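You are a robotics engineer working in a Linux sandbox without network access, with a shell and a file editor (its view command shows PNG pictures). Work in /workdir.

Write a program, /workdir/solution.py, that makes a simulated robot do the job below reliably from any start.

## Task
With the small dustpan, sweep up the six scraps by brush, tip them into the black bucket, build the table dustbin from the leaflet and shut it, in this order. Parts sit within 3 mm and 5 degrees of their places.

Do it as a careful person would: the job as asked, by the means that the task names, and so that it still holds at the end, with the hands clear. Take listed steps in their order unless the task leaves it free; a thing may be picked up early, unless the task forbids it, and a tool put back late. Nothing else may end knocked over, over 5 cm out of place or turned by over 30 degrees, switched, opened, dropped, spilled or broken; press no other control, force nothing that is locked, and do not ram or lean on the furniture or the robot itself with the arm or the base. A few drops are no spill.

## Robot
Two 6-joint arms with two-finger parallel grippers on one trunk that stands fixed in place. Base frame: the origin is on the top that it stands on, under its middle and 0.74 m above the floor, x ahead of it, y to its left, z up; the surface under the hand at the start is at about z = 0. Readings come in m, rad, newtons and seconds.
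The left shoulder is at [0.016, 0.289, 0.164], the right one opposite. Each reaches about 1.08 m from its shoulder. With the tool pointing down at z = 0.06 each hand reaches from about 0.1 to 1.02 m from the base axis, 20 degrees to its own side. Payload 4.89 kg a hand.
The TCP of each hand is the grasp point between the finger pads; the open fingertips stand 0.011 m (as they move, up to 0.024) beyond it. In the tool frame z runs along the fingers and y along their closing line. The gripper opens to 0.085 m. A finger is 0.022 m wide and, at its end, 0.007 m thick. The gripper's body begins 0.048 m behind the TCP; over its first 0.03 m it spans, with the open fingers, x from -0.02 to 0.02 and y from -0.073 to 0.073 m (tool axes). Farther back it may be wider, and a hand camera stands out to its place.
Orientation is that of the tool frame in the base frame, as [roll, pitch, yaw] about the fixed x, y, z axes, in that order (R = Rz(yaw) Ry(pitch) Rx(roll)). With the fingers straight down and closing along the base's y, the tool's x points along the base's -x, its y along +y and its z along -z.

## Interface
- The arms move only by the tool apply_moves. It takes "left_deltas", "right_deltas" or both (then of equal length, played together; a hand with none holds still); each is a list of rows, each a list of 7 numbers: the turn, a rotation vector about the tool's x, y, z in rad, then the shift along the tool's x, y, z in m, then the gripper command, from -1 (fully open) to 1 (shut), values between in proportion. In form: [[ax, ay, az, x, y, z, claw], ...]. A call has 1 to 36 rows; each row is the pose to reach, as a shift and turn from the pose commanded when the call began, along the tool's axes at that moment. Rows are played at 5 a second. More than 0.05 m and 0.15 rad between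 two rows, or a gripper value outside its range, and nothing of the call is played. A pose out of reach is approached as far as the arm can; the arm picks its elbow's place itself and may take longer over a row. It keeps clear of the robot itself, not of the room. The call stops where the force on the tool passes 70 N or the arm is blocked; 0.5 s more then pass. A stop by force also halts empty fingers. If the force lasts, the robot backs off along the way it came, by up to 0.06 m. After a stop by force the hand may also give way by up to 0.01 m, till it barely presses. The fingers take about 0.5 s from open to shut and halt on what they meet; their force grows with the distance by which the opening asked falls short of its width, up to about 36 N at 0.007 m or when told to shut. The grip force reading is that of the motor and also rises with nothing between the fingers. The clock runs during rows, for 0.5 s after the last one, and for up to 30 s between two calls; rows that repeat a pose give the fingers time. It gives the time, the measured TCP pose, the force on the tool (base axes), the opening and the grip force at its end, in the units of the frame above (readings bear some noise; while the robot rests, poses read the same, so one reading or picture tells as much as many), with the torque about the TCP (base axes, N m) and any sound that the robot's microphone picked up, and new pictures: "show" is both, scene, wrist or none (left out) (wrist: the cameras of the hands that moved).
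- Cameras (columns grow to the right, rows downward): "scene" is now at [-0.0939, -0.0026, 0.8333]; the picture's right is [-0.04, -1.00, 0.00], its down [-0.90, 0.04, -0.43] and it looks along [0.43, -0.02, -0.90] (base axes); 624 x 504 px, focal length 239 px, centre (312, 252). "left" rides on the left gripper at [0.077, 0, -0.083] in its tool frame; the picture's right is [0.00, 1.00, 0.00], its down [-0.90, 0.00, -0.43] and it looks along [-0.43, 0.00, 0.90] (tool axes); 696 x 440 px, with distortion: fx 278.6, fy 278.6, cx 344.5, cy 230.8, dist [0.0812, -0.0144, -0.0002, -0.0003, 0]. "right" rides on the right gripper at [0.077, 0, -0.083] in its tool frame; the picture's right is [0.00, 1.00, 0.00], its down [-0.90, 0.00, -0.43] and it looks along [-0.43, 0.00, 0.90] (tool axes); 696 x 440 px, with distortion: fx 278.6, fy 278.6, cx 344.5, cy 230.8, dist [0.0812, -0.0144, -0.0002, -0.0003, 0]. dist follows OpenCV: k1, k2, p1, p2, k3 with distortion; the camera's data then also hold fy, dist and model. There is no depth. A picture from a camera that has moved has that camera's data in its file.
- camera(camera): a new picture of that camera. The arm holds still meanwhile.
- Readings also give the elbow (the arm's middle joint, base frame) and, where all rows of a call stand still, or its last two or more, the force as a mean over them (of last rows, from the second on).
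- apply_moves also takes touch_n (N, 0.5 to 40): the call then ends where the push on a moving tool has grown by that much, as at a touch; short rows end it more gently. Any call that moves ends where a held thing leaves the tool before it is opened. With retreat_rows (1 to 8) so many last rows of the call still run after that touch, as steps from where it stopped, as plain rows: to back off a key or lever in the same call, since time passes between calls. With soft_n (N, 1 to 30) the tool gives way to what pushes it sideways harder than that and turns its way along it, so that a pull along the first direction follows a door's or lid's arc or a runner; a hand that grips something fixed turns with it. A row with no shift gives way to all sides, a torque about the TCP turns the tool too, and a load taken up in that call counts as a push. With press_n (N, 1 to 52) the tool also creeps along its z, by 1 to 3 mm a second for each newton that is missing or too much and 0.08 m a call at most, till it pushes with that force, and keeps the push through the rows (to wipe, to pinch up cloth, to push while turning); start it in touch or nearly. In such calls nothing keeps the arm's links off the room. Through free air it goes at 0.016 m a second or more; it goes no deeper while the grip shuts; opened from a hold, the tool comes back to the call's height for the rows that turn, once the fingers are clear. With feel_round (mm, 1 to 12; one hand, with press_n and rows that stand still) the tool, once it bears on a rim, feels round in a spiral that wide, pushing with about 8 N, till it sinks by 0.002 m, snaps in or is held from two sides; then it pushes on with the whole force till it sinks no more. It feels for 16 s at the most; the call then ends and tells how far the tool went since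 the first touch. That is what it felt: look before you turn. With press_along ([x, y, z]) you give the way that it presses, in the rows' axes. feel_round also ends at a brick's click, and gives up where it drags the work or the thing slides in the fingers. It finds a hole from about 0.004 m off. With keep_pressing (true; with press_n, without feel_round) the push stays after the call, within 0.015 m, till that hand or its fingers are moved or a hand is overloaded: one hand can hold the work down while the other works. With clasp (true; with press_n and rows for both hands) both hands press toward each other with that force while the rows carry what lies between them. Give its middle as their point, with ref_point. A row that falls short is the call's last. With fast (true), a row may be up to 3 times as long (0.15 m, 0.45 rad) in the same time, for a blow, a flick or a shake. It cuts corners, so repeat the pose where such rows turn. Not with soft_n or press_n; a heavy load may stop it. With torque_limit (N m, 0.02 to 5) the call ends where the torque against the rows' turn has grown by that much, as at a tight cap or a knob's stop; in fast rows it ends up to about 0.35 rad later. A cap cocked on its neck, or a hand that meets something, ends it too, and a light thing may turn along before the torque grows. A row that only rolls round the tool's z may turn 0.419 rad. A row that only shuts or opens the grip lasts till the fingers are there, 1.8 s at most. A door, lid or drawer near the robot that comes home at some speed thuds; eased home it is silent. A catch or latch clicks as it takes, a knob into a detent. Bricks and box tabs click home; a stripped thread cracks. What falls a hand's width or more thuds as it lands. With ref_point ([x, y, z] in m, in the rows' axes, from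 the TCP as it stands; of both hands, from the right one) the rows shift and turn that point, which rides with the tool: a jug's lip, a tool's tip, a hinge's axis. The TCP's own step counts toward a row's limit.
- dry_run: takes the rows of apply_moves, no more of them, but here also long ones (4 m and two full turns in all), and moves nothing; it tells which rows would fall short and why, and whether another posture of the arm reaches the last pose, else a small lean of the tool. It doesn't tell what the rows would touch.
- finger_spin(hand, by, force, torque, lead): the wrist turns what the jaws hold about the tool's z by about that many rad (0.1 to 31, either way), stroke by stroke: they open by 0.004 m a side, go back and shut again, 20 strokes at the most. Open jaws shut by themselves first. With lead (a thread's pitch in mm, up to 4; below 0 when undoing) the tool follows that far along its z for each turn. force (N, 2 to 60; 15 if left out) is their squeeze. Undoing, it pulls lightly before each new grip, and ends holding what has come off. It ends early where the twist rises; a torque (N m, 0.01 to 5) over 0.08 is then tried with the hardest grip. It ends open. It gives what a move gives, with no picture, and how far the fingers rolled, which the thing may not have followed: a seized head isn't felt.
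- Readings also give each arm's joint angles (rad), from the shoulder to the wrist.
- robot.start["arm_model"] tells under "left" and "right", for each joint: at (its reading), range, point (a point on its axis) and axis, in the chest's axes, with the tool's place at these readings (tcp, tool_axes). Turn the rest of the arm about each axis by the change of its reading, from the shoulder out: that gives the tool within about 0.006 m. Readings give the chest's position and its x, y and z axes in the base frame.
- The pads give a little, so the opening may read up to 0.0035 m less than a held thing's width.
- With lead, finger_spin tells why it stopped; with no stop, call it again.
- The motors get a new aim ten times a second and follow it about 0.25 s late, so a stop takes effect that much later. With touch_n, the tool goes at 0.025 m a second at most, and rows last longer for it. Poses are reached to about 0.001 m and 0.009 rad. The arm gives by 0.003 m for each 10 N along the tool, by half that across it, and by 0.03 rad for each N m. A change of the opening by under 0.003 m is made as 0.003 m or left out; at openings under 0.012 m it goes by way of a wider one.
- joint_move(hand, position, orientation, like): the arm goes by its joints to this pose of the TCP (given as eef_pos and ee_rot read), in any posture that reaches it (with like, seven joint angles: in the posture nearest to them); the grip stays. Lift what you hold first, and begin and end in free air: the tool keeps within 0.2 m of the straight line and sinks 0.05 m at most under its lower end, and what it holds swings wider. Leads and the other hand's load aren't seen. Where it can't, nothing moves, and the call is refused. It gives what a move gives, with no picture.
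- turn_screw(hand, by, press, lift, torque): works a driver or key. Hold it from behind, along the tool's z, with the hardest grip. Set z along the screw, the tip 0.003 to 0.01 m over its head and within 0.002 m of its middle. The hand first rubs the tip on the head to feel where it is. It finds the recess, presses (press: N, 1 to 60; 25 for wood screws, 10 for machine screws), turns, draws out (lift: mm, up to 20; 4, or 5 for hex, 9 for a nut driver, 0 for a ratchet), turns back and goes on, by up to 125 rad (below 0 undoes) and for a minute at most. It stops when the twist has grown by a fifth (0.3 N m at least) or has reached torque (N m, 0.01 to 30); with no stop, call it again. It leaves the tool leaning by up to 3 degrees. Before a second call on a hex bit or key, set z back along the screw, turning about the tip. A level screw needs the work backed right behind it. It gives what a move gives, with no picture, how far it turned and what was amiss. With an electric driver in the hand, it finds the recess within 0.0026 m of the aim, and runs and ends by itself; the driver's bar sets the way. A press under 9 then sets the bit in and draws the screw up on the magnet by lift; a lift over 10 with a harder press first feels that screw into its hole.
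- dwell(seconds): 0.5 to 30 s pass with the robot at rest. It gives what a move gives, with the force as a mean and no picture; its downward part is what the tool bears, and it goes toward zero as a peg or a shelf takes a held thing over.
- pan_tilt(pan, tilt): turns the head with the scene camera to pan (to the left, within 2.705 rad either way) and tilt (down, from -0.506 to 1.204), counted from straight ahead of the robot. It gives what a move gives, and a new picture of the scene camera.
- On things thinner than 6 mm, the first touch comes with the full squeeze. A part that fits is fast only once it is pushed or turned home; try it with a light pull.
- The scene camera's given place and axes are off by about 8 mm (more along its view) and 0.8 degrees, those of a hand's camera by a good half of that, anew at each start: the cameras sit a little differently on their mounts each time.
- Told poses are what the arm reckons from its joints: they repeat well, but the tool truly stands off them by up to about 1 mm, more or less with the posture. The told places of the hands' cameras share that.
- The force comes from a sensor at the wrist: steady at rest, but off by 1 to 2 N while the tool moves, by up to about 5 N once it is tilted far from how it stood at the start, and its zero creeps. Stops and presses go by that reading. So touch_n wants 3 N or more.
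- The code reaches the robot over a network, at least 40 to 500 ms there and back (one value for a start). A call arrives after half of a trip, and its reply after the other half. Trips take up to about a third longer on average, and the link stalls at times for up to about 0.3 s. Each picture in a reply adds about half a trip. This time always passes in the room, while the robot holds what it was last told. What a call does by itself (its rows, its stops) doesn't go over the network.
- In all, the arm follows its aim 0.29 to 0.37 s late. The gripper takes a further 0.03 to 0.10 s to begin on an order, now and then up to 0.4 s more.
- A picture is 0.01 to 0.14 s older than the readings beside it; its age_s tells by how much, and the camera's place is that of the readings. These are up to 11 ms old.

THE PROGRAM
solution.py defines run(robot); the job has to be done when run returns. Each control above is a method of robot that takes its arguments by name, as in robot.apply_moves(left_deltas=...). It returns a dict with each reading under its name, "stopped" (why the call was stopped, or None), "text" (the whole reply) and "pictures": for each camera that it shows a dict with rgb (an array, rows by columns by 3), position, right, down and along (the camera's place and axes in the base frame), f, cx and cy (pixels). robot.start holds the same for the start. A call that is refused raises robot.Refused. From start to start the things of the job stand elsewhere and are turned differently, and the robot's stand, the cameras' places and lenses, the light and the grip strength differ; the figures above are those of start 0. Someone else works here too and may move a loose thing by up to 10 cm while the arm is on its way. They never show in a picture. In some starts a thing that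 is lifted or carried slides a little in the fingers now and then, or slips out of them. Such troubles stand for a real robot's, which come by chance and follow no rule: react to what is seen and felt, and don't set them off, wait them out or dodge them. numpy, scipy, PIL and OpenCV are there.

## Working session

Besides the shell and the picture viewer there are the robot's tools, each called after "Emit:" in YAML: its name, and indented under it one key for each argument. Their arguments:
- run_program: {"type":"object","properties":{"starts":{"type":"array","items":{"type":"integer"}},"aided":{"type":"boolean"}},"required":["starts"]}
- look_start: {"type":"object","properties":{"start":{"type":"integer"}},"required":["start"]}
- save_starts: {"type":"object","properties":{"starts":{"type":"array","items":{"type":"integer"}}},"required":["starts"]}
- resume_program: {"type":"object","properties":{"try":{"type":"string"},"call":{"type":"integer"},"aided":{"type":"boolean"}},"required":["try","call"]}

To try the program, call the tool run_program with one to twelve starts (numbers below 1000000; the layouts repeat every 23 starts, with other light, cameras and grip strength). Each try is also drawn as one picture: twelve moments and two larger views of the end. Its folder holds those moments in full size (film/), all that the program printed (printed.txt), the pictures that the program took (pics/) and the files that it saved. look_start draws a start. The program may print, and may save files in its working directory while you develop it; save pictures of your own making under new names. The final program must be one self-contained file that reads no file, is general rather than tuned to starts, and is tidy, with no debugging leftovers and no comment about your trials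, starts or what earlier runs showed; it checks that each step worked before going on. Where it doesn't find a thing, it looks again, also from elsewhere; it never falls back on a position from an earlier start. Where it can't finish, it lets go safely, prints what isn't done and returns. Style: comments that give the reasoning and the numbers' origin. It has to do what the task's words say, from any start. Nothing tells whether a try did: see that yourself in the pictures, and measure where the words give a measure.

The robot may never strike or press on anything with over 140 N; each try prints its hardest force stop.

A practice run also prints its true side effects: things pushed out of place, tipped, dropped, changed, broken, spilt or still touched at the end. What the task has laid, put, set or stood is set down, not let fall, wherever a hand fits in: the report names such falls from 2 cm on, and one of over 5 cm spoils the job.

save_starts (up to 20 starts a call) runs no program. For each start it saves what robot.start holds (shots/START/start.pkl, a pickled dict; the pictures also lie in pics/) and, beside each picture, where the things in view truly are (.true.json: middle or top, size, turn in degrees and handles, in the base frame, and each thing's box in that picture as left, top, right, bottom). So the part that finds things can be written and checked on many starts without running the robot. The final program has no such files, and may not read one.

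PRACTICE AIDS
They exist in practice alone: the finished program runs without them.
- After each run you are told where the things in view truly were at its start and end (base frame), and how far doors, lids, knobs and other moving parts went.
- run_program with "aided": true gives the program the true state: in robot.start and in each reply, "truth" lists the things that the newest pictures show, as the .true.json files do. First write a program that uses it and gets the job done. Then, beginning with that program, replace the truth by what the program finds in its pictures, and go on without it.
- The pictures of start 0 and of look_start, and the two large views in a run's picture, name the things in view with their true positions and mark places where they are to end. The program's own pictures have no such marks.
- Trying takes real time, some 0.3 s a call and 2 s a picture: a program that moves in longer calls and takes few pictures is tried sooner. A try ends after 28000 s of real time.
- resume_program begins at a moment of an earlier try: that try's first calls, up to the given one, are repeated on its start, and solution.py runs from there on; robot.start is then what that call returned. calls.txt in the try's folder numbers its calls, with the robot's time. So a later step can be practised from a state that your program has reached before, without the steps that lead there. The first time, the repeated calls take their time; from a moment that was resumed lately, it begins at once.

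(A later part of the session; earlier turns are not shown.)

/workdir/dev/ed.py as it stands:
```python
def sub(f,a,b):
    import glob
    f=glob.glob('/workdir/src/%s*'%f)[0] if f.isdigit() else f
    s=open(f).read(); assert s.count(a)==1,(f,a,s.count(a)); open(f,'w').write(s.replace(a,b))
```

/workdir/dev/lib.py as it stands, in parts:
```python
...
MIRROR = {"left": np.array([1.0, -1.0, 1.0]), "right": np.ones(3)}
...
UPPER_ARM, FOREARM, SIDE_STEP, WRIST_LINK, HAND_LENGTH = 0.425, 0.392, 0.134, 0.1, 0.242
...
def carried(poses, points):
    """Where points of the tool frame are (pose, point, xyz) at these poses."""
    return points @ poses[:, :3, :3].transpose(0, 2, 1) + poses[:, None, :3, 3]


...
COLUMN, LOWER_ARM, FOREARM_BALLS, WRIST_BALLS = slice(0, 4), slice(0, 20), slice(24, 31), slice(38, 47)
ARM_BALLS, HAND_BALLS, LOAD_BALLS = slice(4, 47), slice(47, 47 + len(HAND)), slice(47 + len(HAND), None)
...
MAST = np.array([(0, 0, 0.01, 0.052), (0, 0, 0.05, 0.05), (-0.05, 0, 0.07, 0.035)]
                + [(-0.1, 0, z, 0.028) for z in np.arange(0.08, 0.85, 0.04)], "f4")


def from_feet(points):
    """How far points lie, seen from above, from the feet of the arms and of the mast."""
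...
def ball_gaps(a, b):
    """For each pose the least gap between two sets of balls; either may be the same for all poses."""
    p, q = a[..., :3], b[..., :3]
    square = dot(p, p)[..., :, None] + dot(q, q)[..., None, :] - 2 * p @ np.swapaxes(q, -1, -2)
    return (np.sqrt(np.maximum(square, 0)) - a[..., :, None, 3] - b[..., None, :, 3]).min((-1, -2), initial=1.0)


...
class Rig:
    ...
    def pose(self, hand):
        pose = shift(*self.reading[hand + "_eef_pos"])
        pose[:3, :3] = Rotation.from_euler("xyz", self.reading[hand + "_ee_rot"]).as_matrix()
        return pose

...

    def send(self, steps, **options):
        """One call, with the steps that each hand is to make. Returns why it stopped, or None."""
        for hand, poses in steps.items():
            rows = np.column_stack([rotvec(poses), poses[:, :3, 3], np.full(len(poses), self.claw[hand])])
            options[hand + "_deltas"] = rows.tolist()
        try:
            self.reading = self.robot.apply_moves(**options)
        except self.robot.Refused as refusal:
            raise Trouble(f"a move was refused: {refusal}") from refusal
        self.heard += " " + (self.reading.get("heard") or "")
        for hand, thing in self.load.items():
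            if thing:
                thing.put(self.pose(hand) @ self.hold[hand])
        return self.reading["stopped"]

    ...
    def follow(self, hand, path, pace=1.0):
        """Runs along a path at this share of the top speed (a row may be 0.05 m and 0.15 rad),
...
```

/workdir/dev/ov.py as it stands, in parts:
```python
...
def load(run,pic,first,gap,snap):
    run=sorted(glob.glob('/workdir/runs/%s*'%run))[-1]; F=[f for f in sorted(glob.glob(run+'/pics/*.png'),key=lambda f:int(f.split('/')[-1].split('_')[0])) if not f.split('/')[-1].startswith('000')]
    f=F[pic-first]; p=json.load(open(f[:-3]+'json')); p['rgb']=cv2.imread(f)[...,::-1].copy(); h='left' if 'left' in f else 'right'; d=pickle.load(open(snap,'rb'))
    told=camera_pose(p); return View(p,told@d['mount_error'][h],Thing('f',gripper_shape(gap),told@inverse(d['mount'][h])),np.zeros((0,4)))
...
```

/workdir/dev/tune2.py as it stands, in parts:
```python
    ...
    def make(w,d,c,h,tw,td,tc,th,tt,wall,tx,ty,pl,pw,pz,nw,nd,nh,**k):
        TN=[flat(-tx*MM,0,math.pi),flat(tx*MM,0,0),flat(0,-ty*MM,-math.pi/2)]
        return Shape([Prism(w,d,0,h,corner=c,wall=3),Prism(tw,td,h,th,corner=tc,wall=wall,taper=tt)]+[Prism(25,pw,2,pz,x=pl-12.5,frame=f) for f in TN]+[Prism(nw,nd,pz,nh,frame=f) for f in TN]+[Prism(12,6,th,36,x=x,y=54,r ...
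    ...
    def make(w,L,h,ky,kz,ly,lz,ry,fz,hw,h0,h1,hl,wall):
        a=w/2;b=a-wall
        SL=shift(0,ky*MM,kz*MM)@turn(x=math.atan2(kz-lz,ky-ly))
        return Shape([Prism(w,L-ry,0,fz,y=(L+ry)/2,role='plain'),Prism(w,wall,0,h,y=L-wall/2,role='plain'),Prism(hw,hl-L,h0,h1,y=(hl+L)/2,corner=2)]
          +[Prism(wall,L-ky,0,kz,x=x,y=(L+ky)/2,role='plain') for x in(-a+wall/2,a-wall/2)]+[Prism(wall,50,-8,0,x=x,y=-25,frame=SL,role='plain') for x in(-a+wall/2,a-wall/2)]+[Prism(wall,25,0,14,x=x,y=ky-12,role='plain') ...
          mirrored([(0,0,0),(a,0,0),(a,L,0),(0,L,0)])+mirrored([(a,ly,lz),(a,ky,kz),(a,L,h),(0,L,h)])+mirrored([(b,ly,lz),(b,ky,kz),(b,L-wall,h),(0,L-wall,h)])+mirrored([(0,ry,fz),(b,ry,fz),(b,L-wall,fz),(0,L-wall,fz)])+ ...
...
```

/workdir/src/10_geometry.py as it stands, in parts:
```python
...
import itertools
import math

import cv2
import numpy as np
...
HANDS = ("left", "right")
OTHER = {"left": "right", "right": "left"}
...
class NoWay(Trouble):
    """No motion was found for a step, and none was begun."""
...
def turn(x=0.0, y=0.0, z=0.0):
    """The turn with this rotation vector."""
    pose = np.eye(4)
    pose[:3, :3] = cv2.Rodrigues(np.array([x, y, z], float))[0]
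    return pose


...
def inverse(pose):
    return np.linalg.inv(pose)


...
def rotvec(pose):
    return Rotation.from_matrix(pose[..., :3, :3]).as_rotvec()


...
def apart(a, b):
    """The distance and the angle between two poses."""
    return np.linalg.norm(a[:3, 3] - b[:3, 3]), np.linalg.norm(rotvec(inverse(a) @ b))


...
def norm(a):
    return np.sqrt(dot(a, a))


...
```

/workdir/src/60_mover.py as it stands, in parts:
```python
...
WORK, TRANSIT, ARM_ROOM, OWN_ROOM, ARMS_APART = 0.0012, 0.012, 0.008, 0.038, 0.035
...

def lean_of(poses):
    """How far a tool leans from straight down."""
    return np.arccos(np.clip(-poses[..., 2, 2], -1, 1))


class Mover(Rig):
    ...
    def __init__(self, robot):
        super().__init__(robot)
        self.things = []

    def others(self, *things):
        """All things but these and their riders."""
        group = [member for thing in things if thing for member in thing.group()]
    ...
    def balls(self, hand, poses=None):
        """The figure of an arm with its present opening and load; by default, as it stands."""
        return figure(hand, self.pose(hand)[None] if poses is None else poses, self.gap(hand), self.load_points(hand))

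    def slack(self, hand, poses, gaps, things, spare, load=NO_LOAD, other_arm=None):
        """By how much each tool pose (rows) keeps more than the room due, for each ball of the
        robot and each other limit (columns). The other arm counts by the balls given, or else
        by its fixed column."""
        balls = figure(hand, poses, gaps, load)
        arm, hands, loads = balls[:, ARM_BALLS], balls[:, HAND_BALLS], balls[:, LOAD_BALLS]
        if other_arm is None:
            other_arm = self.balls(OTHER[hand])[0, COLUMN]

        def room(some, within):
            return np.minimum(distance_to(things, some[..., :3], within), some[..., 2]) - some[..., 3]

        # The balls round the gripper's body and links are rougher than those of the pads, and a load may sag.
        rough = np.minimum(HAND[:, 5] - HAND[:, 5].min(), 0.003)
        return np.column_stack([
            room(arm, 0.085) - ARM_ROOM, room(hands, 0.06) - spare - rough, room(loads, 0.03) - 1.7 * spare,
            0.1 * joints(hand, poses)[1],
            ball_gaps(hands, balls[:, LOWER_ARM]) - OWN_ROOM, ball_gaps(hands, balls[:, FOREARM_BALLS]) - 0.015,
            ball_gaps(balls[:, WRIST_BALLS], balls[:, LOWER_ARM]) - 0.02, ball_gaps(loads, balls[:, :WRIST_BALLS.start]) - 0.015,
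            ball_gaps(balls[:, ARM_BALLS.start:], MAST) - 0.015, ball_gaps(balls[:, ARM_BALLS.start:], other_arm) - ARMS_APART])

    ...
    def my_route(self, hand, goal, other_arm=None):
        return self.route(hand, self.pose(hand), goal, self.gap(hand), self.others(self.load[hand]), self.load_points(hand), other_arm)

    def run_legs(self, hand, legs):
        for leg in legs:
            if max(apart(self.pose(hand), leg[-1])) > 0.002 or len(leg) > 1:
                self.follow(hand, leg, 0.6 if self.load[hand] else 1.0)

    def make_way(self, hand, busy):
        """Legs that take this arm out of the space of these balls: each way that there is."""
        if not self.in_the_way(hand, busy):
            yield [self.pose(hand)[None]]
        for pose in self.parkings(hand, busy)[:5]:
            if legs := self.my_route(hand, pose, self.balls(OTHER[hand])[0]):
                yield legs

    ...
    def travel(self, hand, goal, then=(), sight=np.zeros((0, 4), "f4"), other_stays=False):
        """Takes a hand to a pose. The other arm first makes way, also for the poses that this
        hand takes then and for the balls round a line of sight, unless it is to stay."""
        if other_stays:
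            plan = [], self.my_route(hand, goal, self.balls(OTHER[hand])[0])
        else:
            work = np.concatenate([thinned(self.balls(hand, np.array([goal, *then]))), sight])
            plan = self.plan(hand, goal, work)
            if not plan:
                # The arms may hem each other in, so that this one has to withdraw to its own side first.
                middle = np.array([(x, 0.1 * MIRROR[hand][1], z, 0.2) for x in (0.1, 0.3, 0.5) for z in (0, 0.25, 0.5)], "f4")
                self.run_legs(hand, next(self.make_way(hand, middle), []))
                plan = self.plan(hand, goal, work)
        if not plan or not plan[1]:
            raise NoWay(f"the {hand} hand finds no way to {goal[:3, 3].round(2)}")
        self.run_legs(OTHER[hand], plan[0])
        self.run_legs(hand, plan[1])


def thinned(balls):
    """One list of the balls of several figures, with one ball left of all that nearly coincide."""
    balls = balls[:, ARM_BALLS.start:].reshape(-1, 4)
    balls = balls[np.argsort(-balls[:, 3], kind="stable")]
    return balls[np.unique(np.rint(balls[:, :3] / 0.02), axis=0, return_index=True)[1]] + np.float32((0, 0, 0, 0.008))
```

```bash
cd /workdir && cat > /tmp/p.py <<'EOF'
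import sys; sys.path.insert(0,'dev')
from ed import sub
sub('10','import math\n','import math\nimport re\n')
sub('20','''                + [(-0.1, 0, z, 0.028) for z in np.arange(0.08, 0.85, 0.04)], "f4")
''','''                + [(-0.1, 0, z, 0.028) for z in np.arange(0.08, 0.85, 0.04)], "f4")
# The space round the mast, up to the chest and along the pole, from which the robot keeps its hands.
TRUNK = np.concatenate([[(-0.03, 0, z, 0.05) for z in (0.07, 0.115, 0.16)], MAST[3:] + (0, 0, 0, 0.047)]).astype("f4")
''')
sub('30','''    def send(self, steps, **options):
        """One call, with the steps that each hand is to make. Returns why it stopped, or None."""
        for hand, poses in steps.items():
            rows = np.column_stack([rotvec(poses), poses[:, :3, 3], np.full(len(poses), self.claw[hand])])
            options[hand + "_deltas"] = rows.tolist()
''','''    def rows(self, hand, steps):
        return np.column_stack([rotvec(steps), steps[:, :3, 3], np.full(len(steps), self.claw[hand])])

    def refused(self, hand, path):
        """The first pose of a path at which the robot would stop, to keep clear of itself; or None."""
        poses = path[np.unique(np.linspace(0, len(path) - 1, 36).round().astype(int))]
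        rows = self.rows(hand, inverse(self.pose(hand)) @ poses)
        # A dry run takes turns as they are written, so they must count on beyond half a turn.
        for before, row in itertools.pairwise(rows):
            if norm(row[:3] - before[:3]) > math.pi:
                row[:3] *= 1 - 2 * math.pi / norm(row[:3])
        try:
            found = re.search(r"row (\\d+): the arm would meet", self.robot.dry_run(**{hand + "_deltas": rows.tolist()})["text"])
        except self.robot.Refused:      # too long a path to be judged
            return None
        return poses[int(found[1]) - 1] if found else None

    def send(self, steps, **options):
        """One call, with the steps that each hand is to make. Returns why it stopped, or None."""
        options.update({hand + "_deltas": self.rows(hand, poses).tolist() for hand, poses in steps.items()})
''')
sub('60','''        self.things = []

''','''        self.things = []
        self.barred = {hand: np.zeros((0, *MARKS.shape)) for hand in HANDS}      # the marks of poses that the robot refused

''')
sub('60','''

def lean_of(poses):''','''MARKS = np.array([(0, 0, 0), (0.077, 0, -0.083), (0, 0, -HAND_LENGTH)])      # the TCP, the camera and the wrist


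def lean_of(poses):''')
sub('60','''            ball_gaps(balls[:, ARM_BALLS.start:], MAST) - 0.015, ball_gaps(balls[:, ARM_BALLS.start:], other_arm) - ARMS_APART])''',
'''            ball_gaps(balls[:, ARM_BALLS.start:], MAST) - 0.018, ball_gaps(balls[:, FOREARM_BALLS.stop:LOAD_BALLS.start], TRUNK),
            norm(carried(poses, MARKS)[:, None] - self.barred[hand]).max(2).min(1, initial=1.0) - 0.05,
            ball_gaps(balls[:, ARM_BALLS.start:], other_arm) - ARMS_APART])''')
s=open('src/60_mover.py').read()
a=s.index('        if other_stays:\n            plan = []'); b=s.index('def thinned')
s=s[:a]+'''        for _ in range(4):
            if other_stays:
                plan = [], self.my_route(hand, goal, self.balls(OTHER[hand])[0])
            else:
                work = np.concatenate([thinned(self.balls(hand, np.array([goal, *then]))), sight])
                plan = self.plan(hand, goal, work)
                if not plan and self.my_route(hand, goal):
                    # The arms may hem each other in, so that this one has to withdraw to its own side first.
                    middle = np.array([(x, 0.1 * MIRROR[hand][1], z, 0.2) for x in (0.1, 0.3, 0.5) for z in (0, 0.25, 0.5)], "f4")
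                    self.run_legs(hand, next(self.make_way(hand, middle), []))
                    plan = self.plan(hand, goal, work)
            if not plan or not plan[1]:
                break
            if self.run_legs(OTHER[hand], plan[0]) and self.run_legs(hand, plan[1], then):
                return
        raise NoWay(f"the {hand} hand finds no way to {goal[:3, 3].round(2)}")


'''+s[b:]
open('src/60_mover.py','w').write(s)
sub('60','''    def run_legs(self, hand, legs):
        for leg in legs:
            if max(apart(self.pose(hand), leg[-1])) > 0.002 or len(leg) > 1:
                self.follow(hand, leg, 0.6 if self.load[hand] else 1.0)
''','''    def run_legs(self, hand, legs, then=()):
        """Runs the legs and returns True, unless the robot would refuse one of their poses or of
        those that come then. Such a pose is barred from later plans."""
        if sum(map(len, [*legs, then])) > 1 and (pose := self.refused(hand, np.array([*np.concatenate(legs), *then]))) is not None:
            self.barred[hand] = np.concatenate([self.barred[hand], carried(pose[None], MARKS)])
            return False
        for leg in legs:
            if max(apart(self.pose(hand), leg[-1])) > 0.002 or len(leg) > 1:
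                self.follow(hand, leg, 0.6 if self.load[hand] else 1.0)
        return True
''')
EOF
python3 /tmp/p.py; sed -n 45,120p src/10_geometry.py; cat dev/fake.py dev/all.sh; ls dev
```

```text
    pose = np.eye(4)
    pose[:3, :3] = cv2.Rodrigues(np.array([x, y, z], float))[0]
    return pose


def flat(x, y, yaw, z=0.0):
    return shift(x, y, z) @ turn(z=yaw)


def nudge(six):
    """A small motion, given as a shift and a rotation vector."""
    return shift(*six[:3]) @ turn(*six[3:])


def inverse(pose):
    return np.linalg.inv(pose)


def apply(pose, points):
    return np.asarray(points) @ pose[:3, :3].T + pose[:3, 3]


def rotvec(pose):
    return Rotation.from_matrix(pose[..., :3, :3]).as_rotvec()


def yaw_of(pose):
    return math.atan2(pose[1, 0] - pose[0, 1], pose[0, 0] + pose[1, 1])


def tilt_of(pose):
    return math.acos(np.clip(pose[2, 2], -1, 1))


def wrap(angle, period=2 * math.pi):
    return (angle + period / 2) % period - period / 2


def apart(a, b):
    """The distance and the angle between two poses."""
    return np.linalg.norm(a[:3, 3] - b[:3, 3]), np.linalg.norm(rotvec(inverse(a) @ b))


def line(a, b, step=0.02, angle_step=0.1):
    """Poses on the straight way from a (left out) to b."""
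    distance, angle = apart(a, b)
    count = max(1, math.ceil(max(distance / step, angle / angle_step) - 1e-9))
    part = np.arange(1, count + 1)[:, None] / count
    poses = np.tile(np.eye(4), (count, 1, 1))
    poses[:, :3, :3] = a[:3, :3] @ Rotation.from_rotvec(part * rotvec(inverse(a) @ b)).as_matrix()
    poses[:, :3, 3] = a[:3, 3] + part * (b[:3, 3] - a[:3, 3])
    return poses


def raised(pose, height):
    """The pose, lifted to this height if it is lower."""
    return shift(z=max(height - pose[2, 3], 0)) @ pose


def lines(poses, step=0.02, angle_step=0.1):
    return np.concatenate([line(a, b, step, angle_step) for a, b in zip(poses, poses[1:])])


def dot(a, b):
    return (a * b).sum(-1)


def norm(a):
    return np.sqrt(dot(a, a))


DOWN = np.diag([-1.0, 1.0, -1.0, 1.0])   # fingers down, closing along y, camera toward -x


import os,sys,pickle,time,traceback,types
sys.path.insert(0,'/workdir/dev')
import lib
from lib import *
from sv import world
from why import why
class Refused(Exception): pass
class Robot:
    Refused=Refused
    def __init__(s,n):
        s.start=pickle.load(open(f'/workdir/shots/{n}/start.pkl','rb')); s.r={k:v for k,v in s.start.items() if k!='pictures'}; s.width={h:0 for h in HANDS}; s.calls=0; s.rows=0
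    def apply_moves(s,**o):
        s.calls+=1; r=dict(s.r,stopped=None,heard='snap' if o.get('press_n',0)>=10 else None)
        for h in HANDS:
            R=o.get(h+'_deltas')
            if not R: continue
            assert 1<=len(R)<=36; R=np.array(R); s.rows+=len(R)
            P=np.array([nudge(np.r_[x[3:6],x[:3]]) for x in R]); Q=np.concatenate([[np.eye(4)],P]); D=inverse(Q[:-1])@Q[1:]
            if norm(D[:,:3,3]).max()>0.05 or norm(rotvec(D)).max()>0.15: raise Refused('row too long')
            p=shift(*r[h+'_eef_pos']); p[:3,:3]=Rotation.from_euler('xyz',r[h+'_ee_rot']).as_matrix(); s.path=(h,p@Q); p=p@P[-1]
            r[h+'_eef_pos']=p[:3,3]; r[h+'_ee_rot']=Rotation.from_matrix(p[:3,:3]).as_euler('xyz'); r[h+'_finger_gap']=max((1-R[-1,6])/2*FULL_GAP,s.width[h])
        s.r=r; return r
class Job(Builder):
    def __init__(s,robot,n): super().__init__(robot); s.n=n; s.pics=0; s.picks=[]; s.true=np.array(pickle.load(open(f'/workdir/dev/cal/s{n}.pkl','rb'))); s.strokes=0
    def look(s,hand): s.pics+=1; return types.SimpleNamespace(fingers=[Thing('f',None,s.pose(hand))],camera=np.eye(4))
    def take_stock(s,chart):
        s.things=world(s.n); s.table=s.named('table'); s.named('collar').riders=[s.named('lid')]
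        if s.n==4: s.named('pan').put(flat(0.135,-0.635,165*DEG+math.pi)@shift(0,-0.0855))
    def follow_up(s,*a,**k): return True
    def inspect(s,t): s.look_at(t.middle(),0.17,3,(35,50)); s.inspected.append(t)
    def find(s,t): s.missing.remove(t)
    def litter(s,*a): return list(s.true)
    def pan_is_empty(s): return True
    def pick(s,t,w):
        s.robot.width[w.hand]=0; g=s.grip
        def grip(h,gap):
            if gap==0: s.robot.width[h]=w.grasp.width
            return g(h,gap)
        s.grip=grip
        try: super().pick(t,w)
        finally: del s.grip
        s.picks.append(f'{t.name}:{w.hand[0]}{round(lean_of(s.pose(w.hand))/DEG)}/{round(lean_of(w.track.poses[-1]@w.grasp.pose)/DEG)}')
    def stage(s,thing,tracks,starts,ends):
        r=super().stage(thing,tracks,starts,ends)
        if os.environ.get('DBG'): print('  stage',thing.name,thing.middle().round(2),{h:(len(starts[h]),len(ends[h])) for h in HANDS},'->',[(round(float(t.cost),1),t.poses[-1][:2,3].round(2).tolist()) for t in r])
        return r
    def blockers(s,thing,test):
        r=super().blockers(thing,test)
        if os.environ.get('DBG'): print('  blockers',thing.name,[t.name for t in r])
        return r
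    def let_go(s,h,g): s.robot.width[h]=0; super().let_go(h,g)
    def send(s,steps,**o):
        st=super().send(steps,**o); h,P=s.robot.path
        if len(steps)==1 and apart(P[0],P[-1])[0]>0.001:
            Q=lines(P,0.015); ts=[t for t in s.others(s.load[h]) if t.name!='scrap']; f=sys._getframe(1); fs=[]
            while f: fs.append(f.f_code.co_name); f=f.f_back
            if 'run_legs' in fs:
                S=s.slack(h,Q,s.gap(h),ts,0,s.load_points(h),s.balls(OTHER[h])[0])
                if S[:,:-7].min()<-0.006 or S[:,-7:].min()<-0.012: print('  HIT',h,fs[3:7],why(s,h,Q,s.gap(h),ts,0,s.load_points(h),s.balls(OTHER[h])[0])[:150])
        if s.load[h] and s.load[h].name=='brush' and len(s.true):
            B=P@s.hold[h]
            if B[:,2,3].max()<0.008 and apart(B[0],B[-1])[0]>0.02:
                B=lines(B,0.003); sg=np.sign((B[-1,:3,3]-B[0,:3,3])@B[len(B)//2,:3,1]); s.strokes+=1
                rows=np.array([(b[0,3],b[1,3],yaw_of(b)+(sg<0)*math.pi) for b in B])
                s.true=np.c_[brushed(s.true[None,:,:2],rows[None])[0],np.zeros(len(s.true))]
                L=apply(inverse(s.named('pan').pose),s.true); s.true=s.true[~((L[:,1]>0.01)&(np.abs(L[:,0])<0.055))]
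        return st
import os
_steps=lib.steps_of
def steps_of(job):
    S=list(_steps(job).items()); part=os.environ.get('PART','')
    return dict(S[:2] if part=='s' else S[:1]+[('x',lambda:setattr(job,'things',job.others(*job.scraps())))]+S[2:] if part=='b' else S)
lib.steps_of=steps_of
_p=print
lib.print=lambda t:_p(t.split(' Not done')[0])
lib.blot_on=lambda *a:0
lib.mount_error=lambda v:np.eye(4); lib.Chart=lambda *a:None
lib.fit=lambda t,*a,**k:(1-abs(tilt_of(t.pose)),100)
if __name__=='__main__':
  for n in map(int,sys.argv[1:]):
    t0=time.time(); r=Robot(n); J=[]; lib.Builder=lambda robot:(J.append(Job(robot,n)),J[0])[1]
    print(f'--- {n}',flush=True)
    try: lib.run(r)
    except Exception: traceback.print_exc(limit=-3,file=sys.stdout)
    j=J[0]; pickle.dump([(t.name,t.pose) for t in j.things],open(f'/workdir/dev/out/e{n}.pkl','wb')); p=j.named('plinth').pose
    print(f'{time.time()-t0:.0f}s calls {r.calls} rows {r.rows} pics {j.pics} strokes {j.strokes} site {p[0,3]:.2f} {p[1,3]:.2f} {yaw_of(p)/DEG:.0f}',*j.picks,flush=True)
#!/bin/bash
export OMP_NUM_THREADS=1 OPENBLAS_NUM_THREADS=1; cd /workdir/dev; mkdir -p out
echo ${@:-$(seq 0 22)} | tr ' ' '\n' | xargs -P2 -I{} sh -c 'timeout 500 python3 fake.py {} > out/{}.txt 2>&1'
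for n in ${@:-$(seq 0 22)}; do cat out/$n.txt; done | cut -c1-420
all.sh
ba.py
base0.py
bound.pkl
cal
cal0.pkl
cam0.py
cfg.json
col.py
crop.py
d1.py
d2.py
d3.py
dry1.py
dry2.py
dry3.py
e1.py
e2.py
e3.py
e4.py
e5.py
e_dry.py
ed.py
fake.py
fitself.py
fitself2.py
fitself3.py
fl.py
h1.py
h2.py
h3.py
h4.py
h5.py
kin0.py
lib.py
lk.py
meas.py
mont.py
out
ov.py
plot.py
pp.py
queue.json
s1.py
s2.py
s3.py
s4.py
s5.py
show.py
siftcal.py
st.py
sv.py
t1.py
t2.py
t3.py
t4.py
t5.py
tune.py
tune2.py
why.py
x_a.py
x_lab.py
x_log.py
x_survey.py
```

```bash
cd /workdir && ls && wc -l src/*.py && cat dev/cfg.json && cat build.py && cat dev/x_log.py
```

```text
build.py
dev
layouts.py
lg
pics
plotlay.py
runs
shots
solution.py
src
start0
   118 src/10_geometry.py
   149 src/20_body.py
   106 src/30_rig.py
   113 src/40_shapes.py
    62 src/41_parts.py
   241 src/50_sight.py
    43 src/52_calibration.py
   215 src/54_search.py
    83 src/56_grasps.py
   193 src/60_mover.py
   183 src/62_watcher.py
   420 src/64_handler.py
   285 src/70_sweep.py
   226 src/80_build.py
    25 src/90_run.py
  2462 total
{"exp":"/workdir/dev/e_dry.py"}
import glob,sys
src=''.join(open(f).read() for f in sorted(glob.glob('/workdir/src/*.py')))
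extra=''.join('\n'+open(f).read() for f in sys.argv[1:])
open('/workdir/solution.py','w').write(src+extra)
compile(src+extra,'solution.py','exec')
open('/workdir/dev/lib.py','w').write(src)
print(len(src.splitlines()),'lines')
# ---- development wrapper: logging, snapshots, resume ----
import time as _time, pickle as _pickle, os as _os, traceback as _tb, json as _json
_LOG=open('log.txt','w',buffering=1); _S=dict(calls=0,depth=0,t=0.0,truth={},t0=_time.time(),pics=0)
def L(*a): print(f"[{_S['calls']:4d} {_S['t']:5.0f}]"+' '*_S['depth'],*a,file=_LOG)
_print=print
def print(*a,**k):
    if 'file' not in k: L('PRINT',*a)
    _print(*a,**k)
class _Proxy:
    def __init__(s,r): s.r=r; s.start=r.start; s.Refused=r.Refused
    def __getattr__(s,n):
        f=getattr(s.r,n)
        def g(**k):
            _S['calls']+=1; out=f(**k); _S['t']=out.get('t',_S['t']) or _S['t']
            if n=='camera':
                _S['pics']+=1
                _S['truth']=out.get('truth') or []
            if out.get('stopped') and 'as much as was asked' not in out['stopped']: L('STOPPED',out['stopped'][:200])
            _S['text']=out.get('text',''); _S['last']=k
            if out.get('heard'): L('HEARD',out['heard'])
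            if 'press_n' in k: L('press',k['press_n'],*[f"{h} z{out[h+'_eef_pos'][2]:.4f} F{np.round(out[h+'_force'],0)}" for h in HANDS])
            return out
        return g
_TN={'bin plinth':'plinth','bin shell':'shell','black bucket':'bucket','liner hoop':'hoop','lid collar':'collar','small dustpan':'pan','hand brush':'brush','small bag roll':'roll','charcoal pod':'pod','brush comb':'comb','brush hook':'hook','label clip':'label'}
def P(p): return f"({p[0,3]*1000:.1f} {p[1,3]*1000:.1f} {p[2,3]*1000:.1f} y{yaw_of(p)/DEG:.0f} t{tilt_of(p)/DEG:.1f})"
def _true(thing):
    c=[t for t in _S['truth'] if _TN.get(t['name'])==thing.name]
    if not c: return ''
    pts=np.concatenate([apply(t.pose,t.shape.skin) for t in (thing.group() if thing.name=='collar' else [thing])])
    t=min(c,key=lambda t:norm(np.array(t['centre'])-thing.middle()))
    return f" | true-mid {np.round((np.array(t['centre'])-thing.middle())*1000,0)} y{t['yaw']} t{t['tilt']}"
def _d(a):
    if isinstance(a,Thing): return a.name
    if isinstance(a,Way): return f"<{a.hand} w{a.grasp.width*1000:.0f} c{a.cost:.2f} at{np.round(a.grasp.pose[:3,3]*1000)} lean{lean_of(a.track.poses[-1]@a.grasp.pose)/DEG:.0f}>"
    if isinstance(a,Track): return 'to'+P(a.poses[-1])
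    if isinstance(a,np.ndarray): return P(a) if a.shape==(4,4) else str(np.round(a,3)) if a.size<5 else ''
    if isinstance(a,(str,int,float,bool,np.bool_)): return str(round(a,3) if isinstance(a,float) else a)
    return ''
def _wrap(cls,name,after=None,quiet=False):
    f=getattr(cls,name)
    def g(self,*a,**k):
        if not quiet: L(name,*filter(None,map(_d,a))); _S['depth']+=1
        try: r=f(self,*a,**k)
        except Exception as e:
            if not getattr(e,'logged',0): e.logged=1; L('RAISE',type(e).__name__,e,'in',name); 'short' in str(e) and L('TEXT',[l[:200] for l in _S['text'].split('\n') if 'row' in l or 'reach' in l],*[f"{h} {P(self.pose(h))} q{np.round(self.reading[h+'_joint angles'],2)}" for h in HANDS])
            raise
        finally:
            if not quiet: _S['depth']-=1
        if after: after(self,r,*a)
        return r
    setattr(cls,name,g)
_fit=fit; _last=[0,0]
def fit(*a,**k):
    r=_fit(*a,**k); _last[:]=r; _fits.append(r); return r
_locate=locate
def locate(t,c,o):
    r=_locate(t,c,o); L('locate',t.name,np.round(r,2),P(t.pose),_true(t)); return r
_fu=Watcher.follow_up
def _follow_up(self,t,views,doubt,frame=None,**k):
    b=t.pose.copy(); m=t.middle(); r=_fu(self,t,views,doubt,frame,**k)
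    L(f"fu {t.name} pic{_S['pics']} {'' if r else 'NOT '}{_last[0]:.2f}/{_last[1]} d{np.round((t.middle()-m)*1000,1)} {apart(b,t.pose)[1]/DEG:.1f}deg",P(t.pose),_true(t)); return r
Watcher.follow_up=_follow_up
for _n in 'survey find inspect lose scan'.split(): _wrap(Watcher,_n)
for _n in 'pick put bring put_aside put_back'.split(): _wrap(Handler,_n)
for _n in 'set_up brush_in tip'.split(): _wrap(Sweeper,_n)
for _n in 'seat press shut_lid'.split(): _wrap(Builder,_n)
_wrap(Sweeper,'stroke',lambda s,r,*a:L('stroke',r),True)
_LK=[]; _look=Watcher.look
def _look2(self,hand):
    things=[(t.name,t.pose.copy(),[self.things.index(r) for r in t.riders]) for t in self.things]
    v=_look(self,hand); _LK.append(dict(pic=_S['pics'],hand=hand,camera=v.camera,fingers=v.fingers[0].pose,gap=self.gap(hand),body=v.body,lens=v.lens,bend=v.bend,things=things,
        load=self.things.index(self.load[hand]) if self.load[hand] else None,truth=_S['truth'],sum=int(v.rgb.sum())))
    with open('looks.pkl','ab') as f: _pickle.dump(_LK.pop(),f)
    return v
Watcher.look=_look2
_FL=[]
def _floor(s,r,h,view):
    if s.load[h].name=='pan': _FL.append((_S['pics'],*floor_of(s.load[h],view))); _pickle.dump(_FL,open('floors.pkl','wb'))
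_cl=Handler.check_load; _fits=[]
def _check_load(s,h,view):
    del _fits[:]; t=s.load[h]; g=s.gripped[h]
    try: _cl(s,h,view)
    finally:
        d=s.hold[h]@inverse(g); m=apply(g,t.shape.middle)
        L(f"hold {t.name} pic{_S['pics']}",*[f'{a:.2f}/{b}' for a,b in _fits],'SLID' if s.gripped[h] is not g else '',f"d{np.round((apply(d,m)-m)*1000,1)} r{np.round(rotvec(d)/DEG,1)}",P(t.pose),_true(t))
    _floor(s,None,h,view)
Handler.check_load=_check_load
_wrap(Sweeper,'look_for_scraps',lambda s,r,*a:L('scraps pic',_S['pics'],[tuple(int(v) for v in np.round(apply(inverse(a[2].pose) if len(a)>2 else np.eye(4),x.pose[:3,3])[:2]*1000)) for x in s.scraps()]),True)
_wrap(Builder,'choose_site',lambda s,r,*a:L('site',P(r[0]),[t.name for t in r[1]]),True)
_wrap(Rig,'feel',lambda s,r,h,goal,*a:L('feel',h,r,'left',np.round(((goal-s.pose(h))@(s.hold[h] if s.load[h] else np.eye(4)))[:3,3]*1000,1),'F',np.round(s.reading[h+'_force'],0)),True)
_wrap(Rig,'grip',lambda s,r,h,gap:gap==0 and s.grasp is not None and L('grip',h,round(r*1000,1)),True)
_wrap(Mover,'travel',None,True)
_SH={'leaflet':LEAFLET,'table':TABLE,'lid':LID,'scrap':SCRAP}
def _snap(job,step):
    T=job.things; ix=lambda ts:[T.index(t) for t in ts]
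    tw=lambda t:(t.name,t.pose)
    _pickle.dump(dict(step=step,calls=_S['calls'],pics=_S['pics'],things=[(t.name,t.pose,t.loose,ix(t.riders)) for t in T],mount=job.mount,mount_error=job.mount_error,claw=job.claw,
        missing=ix(job.missing),inspected=ix(job.inspected),homes=[(T.index(t),p) for t,p in job.homes.items()],reserved={k:[tw(t) for t in v] for k,v in job.reserved.items() if isinstance(k,str)}),open(f'snap{step}.pkl','wb'))
def _restore(job,path):
    d=_pickle.load(open(path,'rb'))
    mk=lambda n,p:Thing(n,_SH[n] if n in _SH else KINDS[n].shape if n in KINDS else Shape([Prism(200,180,0,150)]),p)
    T=job.things=[mk(n,p) for n,p,_,_ in d['things']]
    for t,(_,_,loose,r) in zip(T,d['things']): t.loose=loose; t.riders=[T[i] for i in r]
    job.table=job.named('table'); job.mount,job.mount_error,job.claw=d['mount'],d['mount_error'],d['claw']
    job.missing=[T[i] for i in d['missing']]; job.inspected=[T[i] for i in d['inspected']]; job.homes={T[i]:p for i,p in d['homes']}
    job.reserved={k:[mk(*t) for t in v] for k,v in d['reserved'].items()}; _S['calls']=d['calls']; _S['pics']=d['pics']
    return d['step']
def run(robot):
    cfg=_json.load(open('/workdir/dev/cfg.json')); px=_Proxy(robot)
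    if cfg.get('snap'):
        px.start=dict(robot.start,pictures={h:dict(position=[0,0,0],right=[1,0,0],down=[0,1,0],along=[0,0,1]) for h in HANDS})
    job=Builder(px); first=_restore(job,cfg['snap']) if cfg.get('snap') else 0
    if cfg.get('exp'):
        try: exec(open(cfg['exp']).read(),dict(globals(),job=job,cfg=cfg))
        except Exception: L(_tb.format_exc())
        if not cfg.get('go'): return
    try:
        for i,(what,step) in enumerate(steps_of(job).items()):
            if i<first or i in cfg.get('skip',[]): continue
            if i>cfg.get('last',99): break
            if i: _snap(job,i)
            L(f'==== {i} {what} (real {_time.time()-_S["t0"]:.0f}s)'); step()
    except (Trouble,Stuck) as e: print('Stopped:',e)
    except Exception: L(_tb.format_exc()); print('CRASH')
    job.stand_clear(); L(f'END real {_time.time()-_S["t0"]:.0f}s cpu {_time.process_time():.0f}')
```

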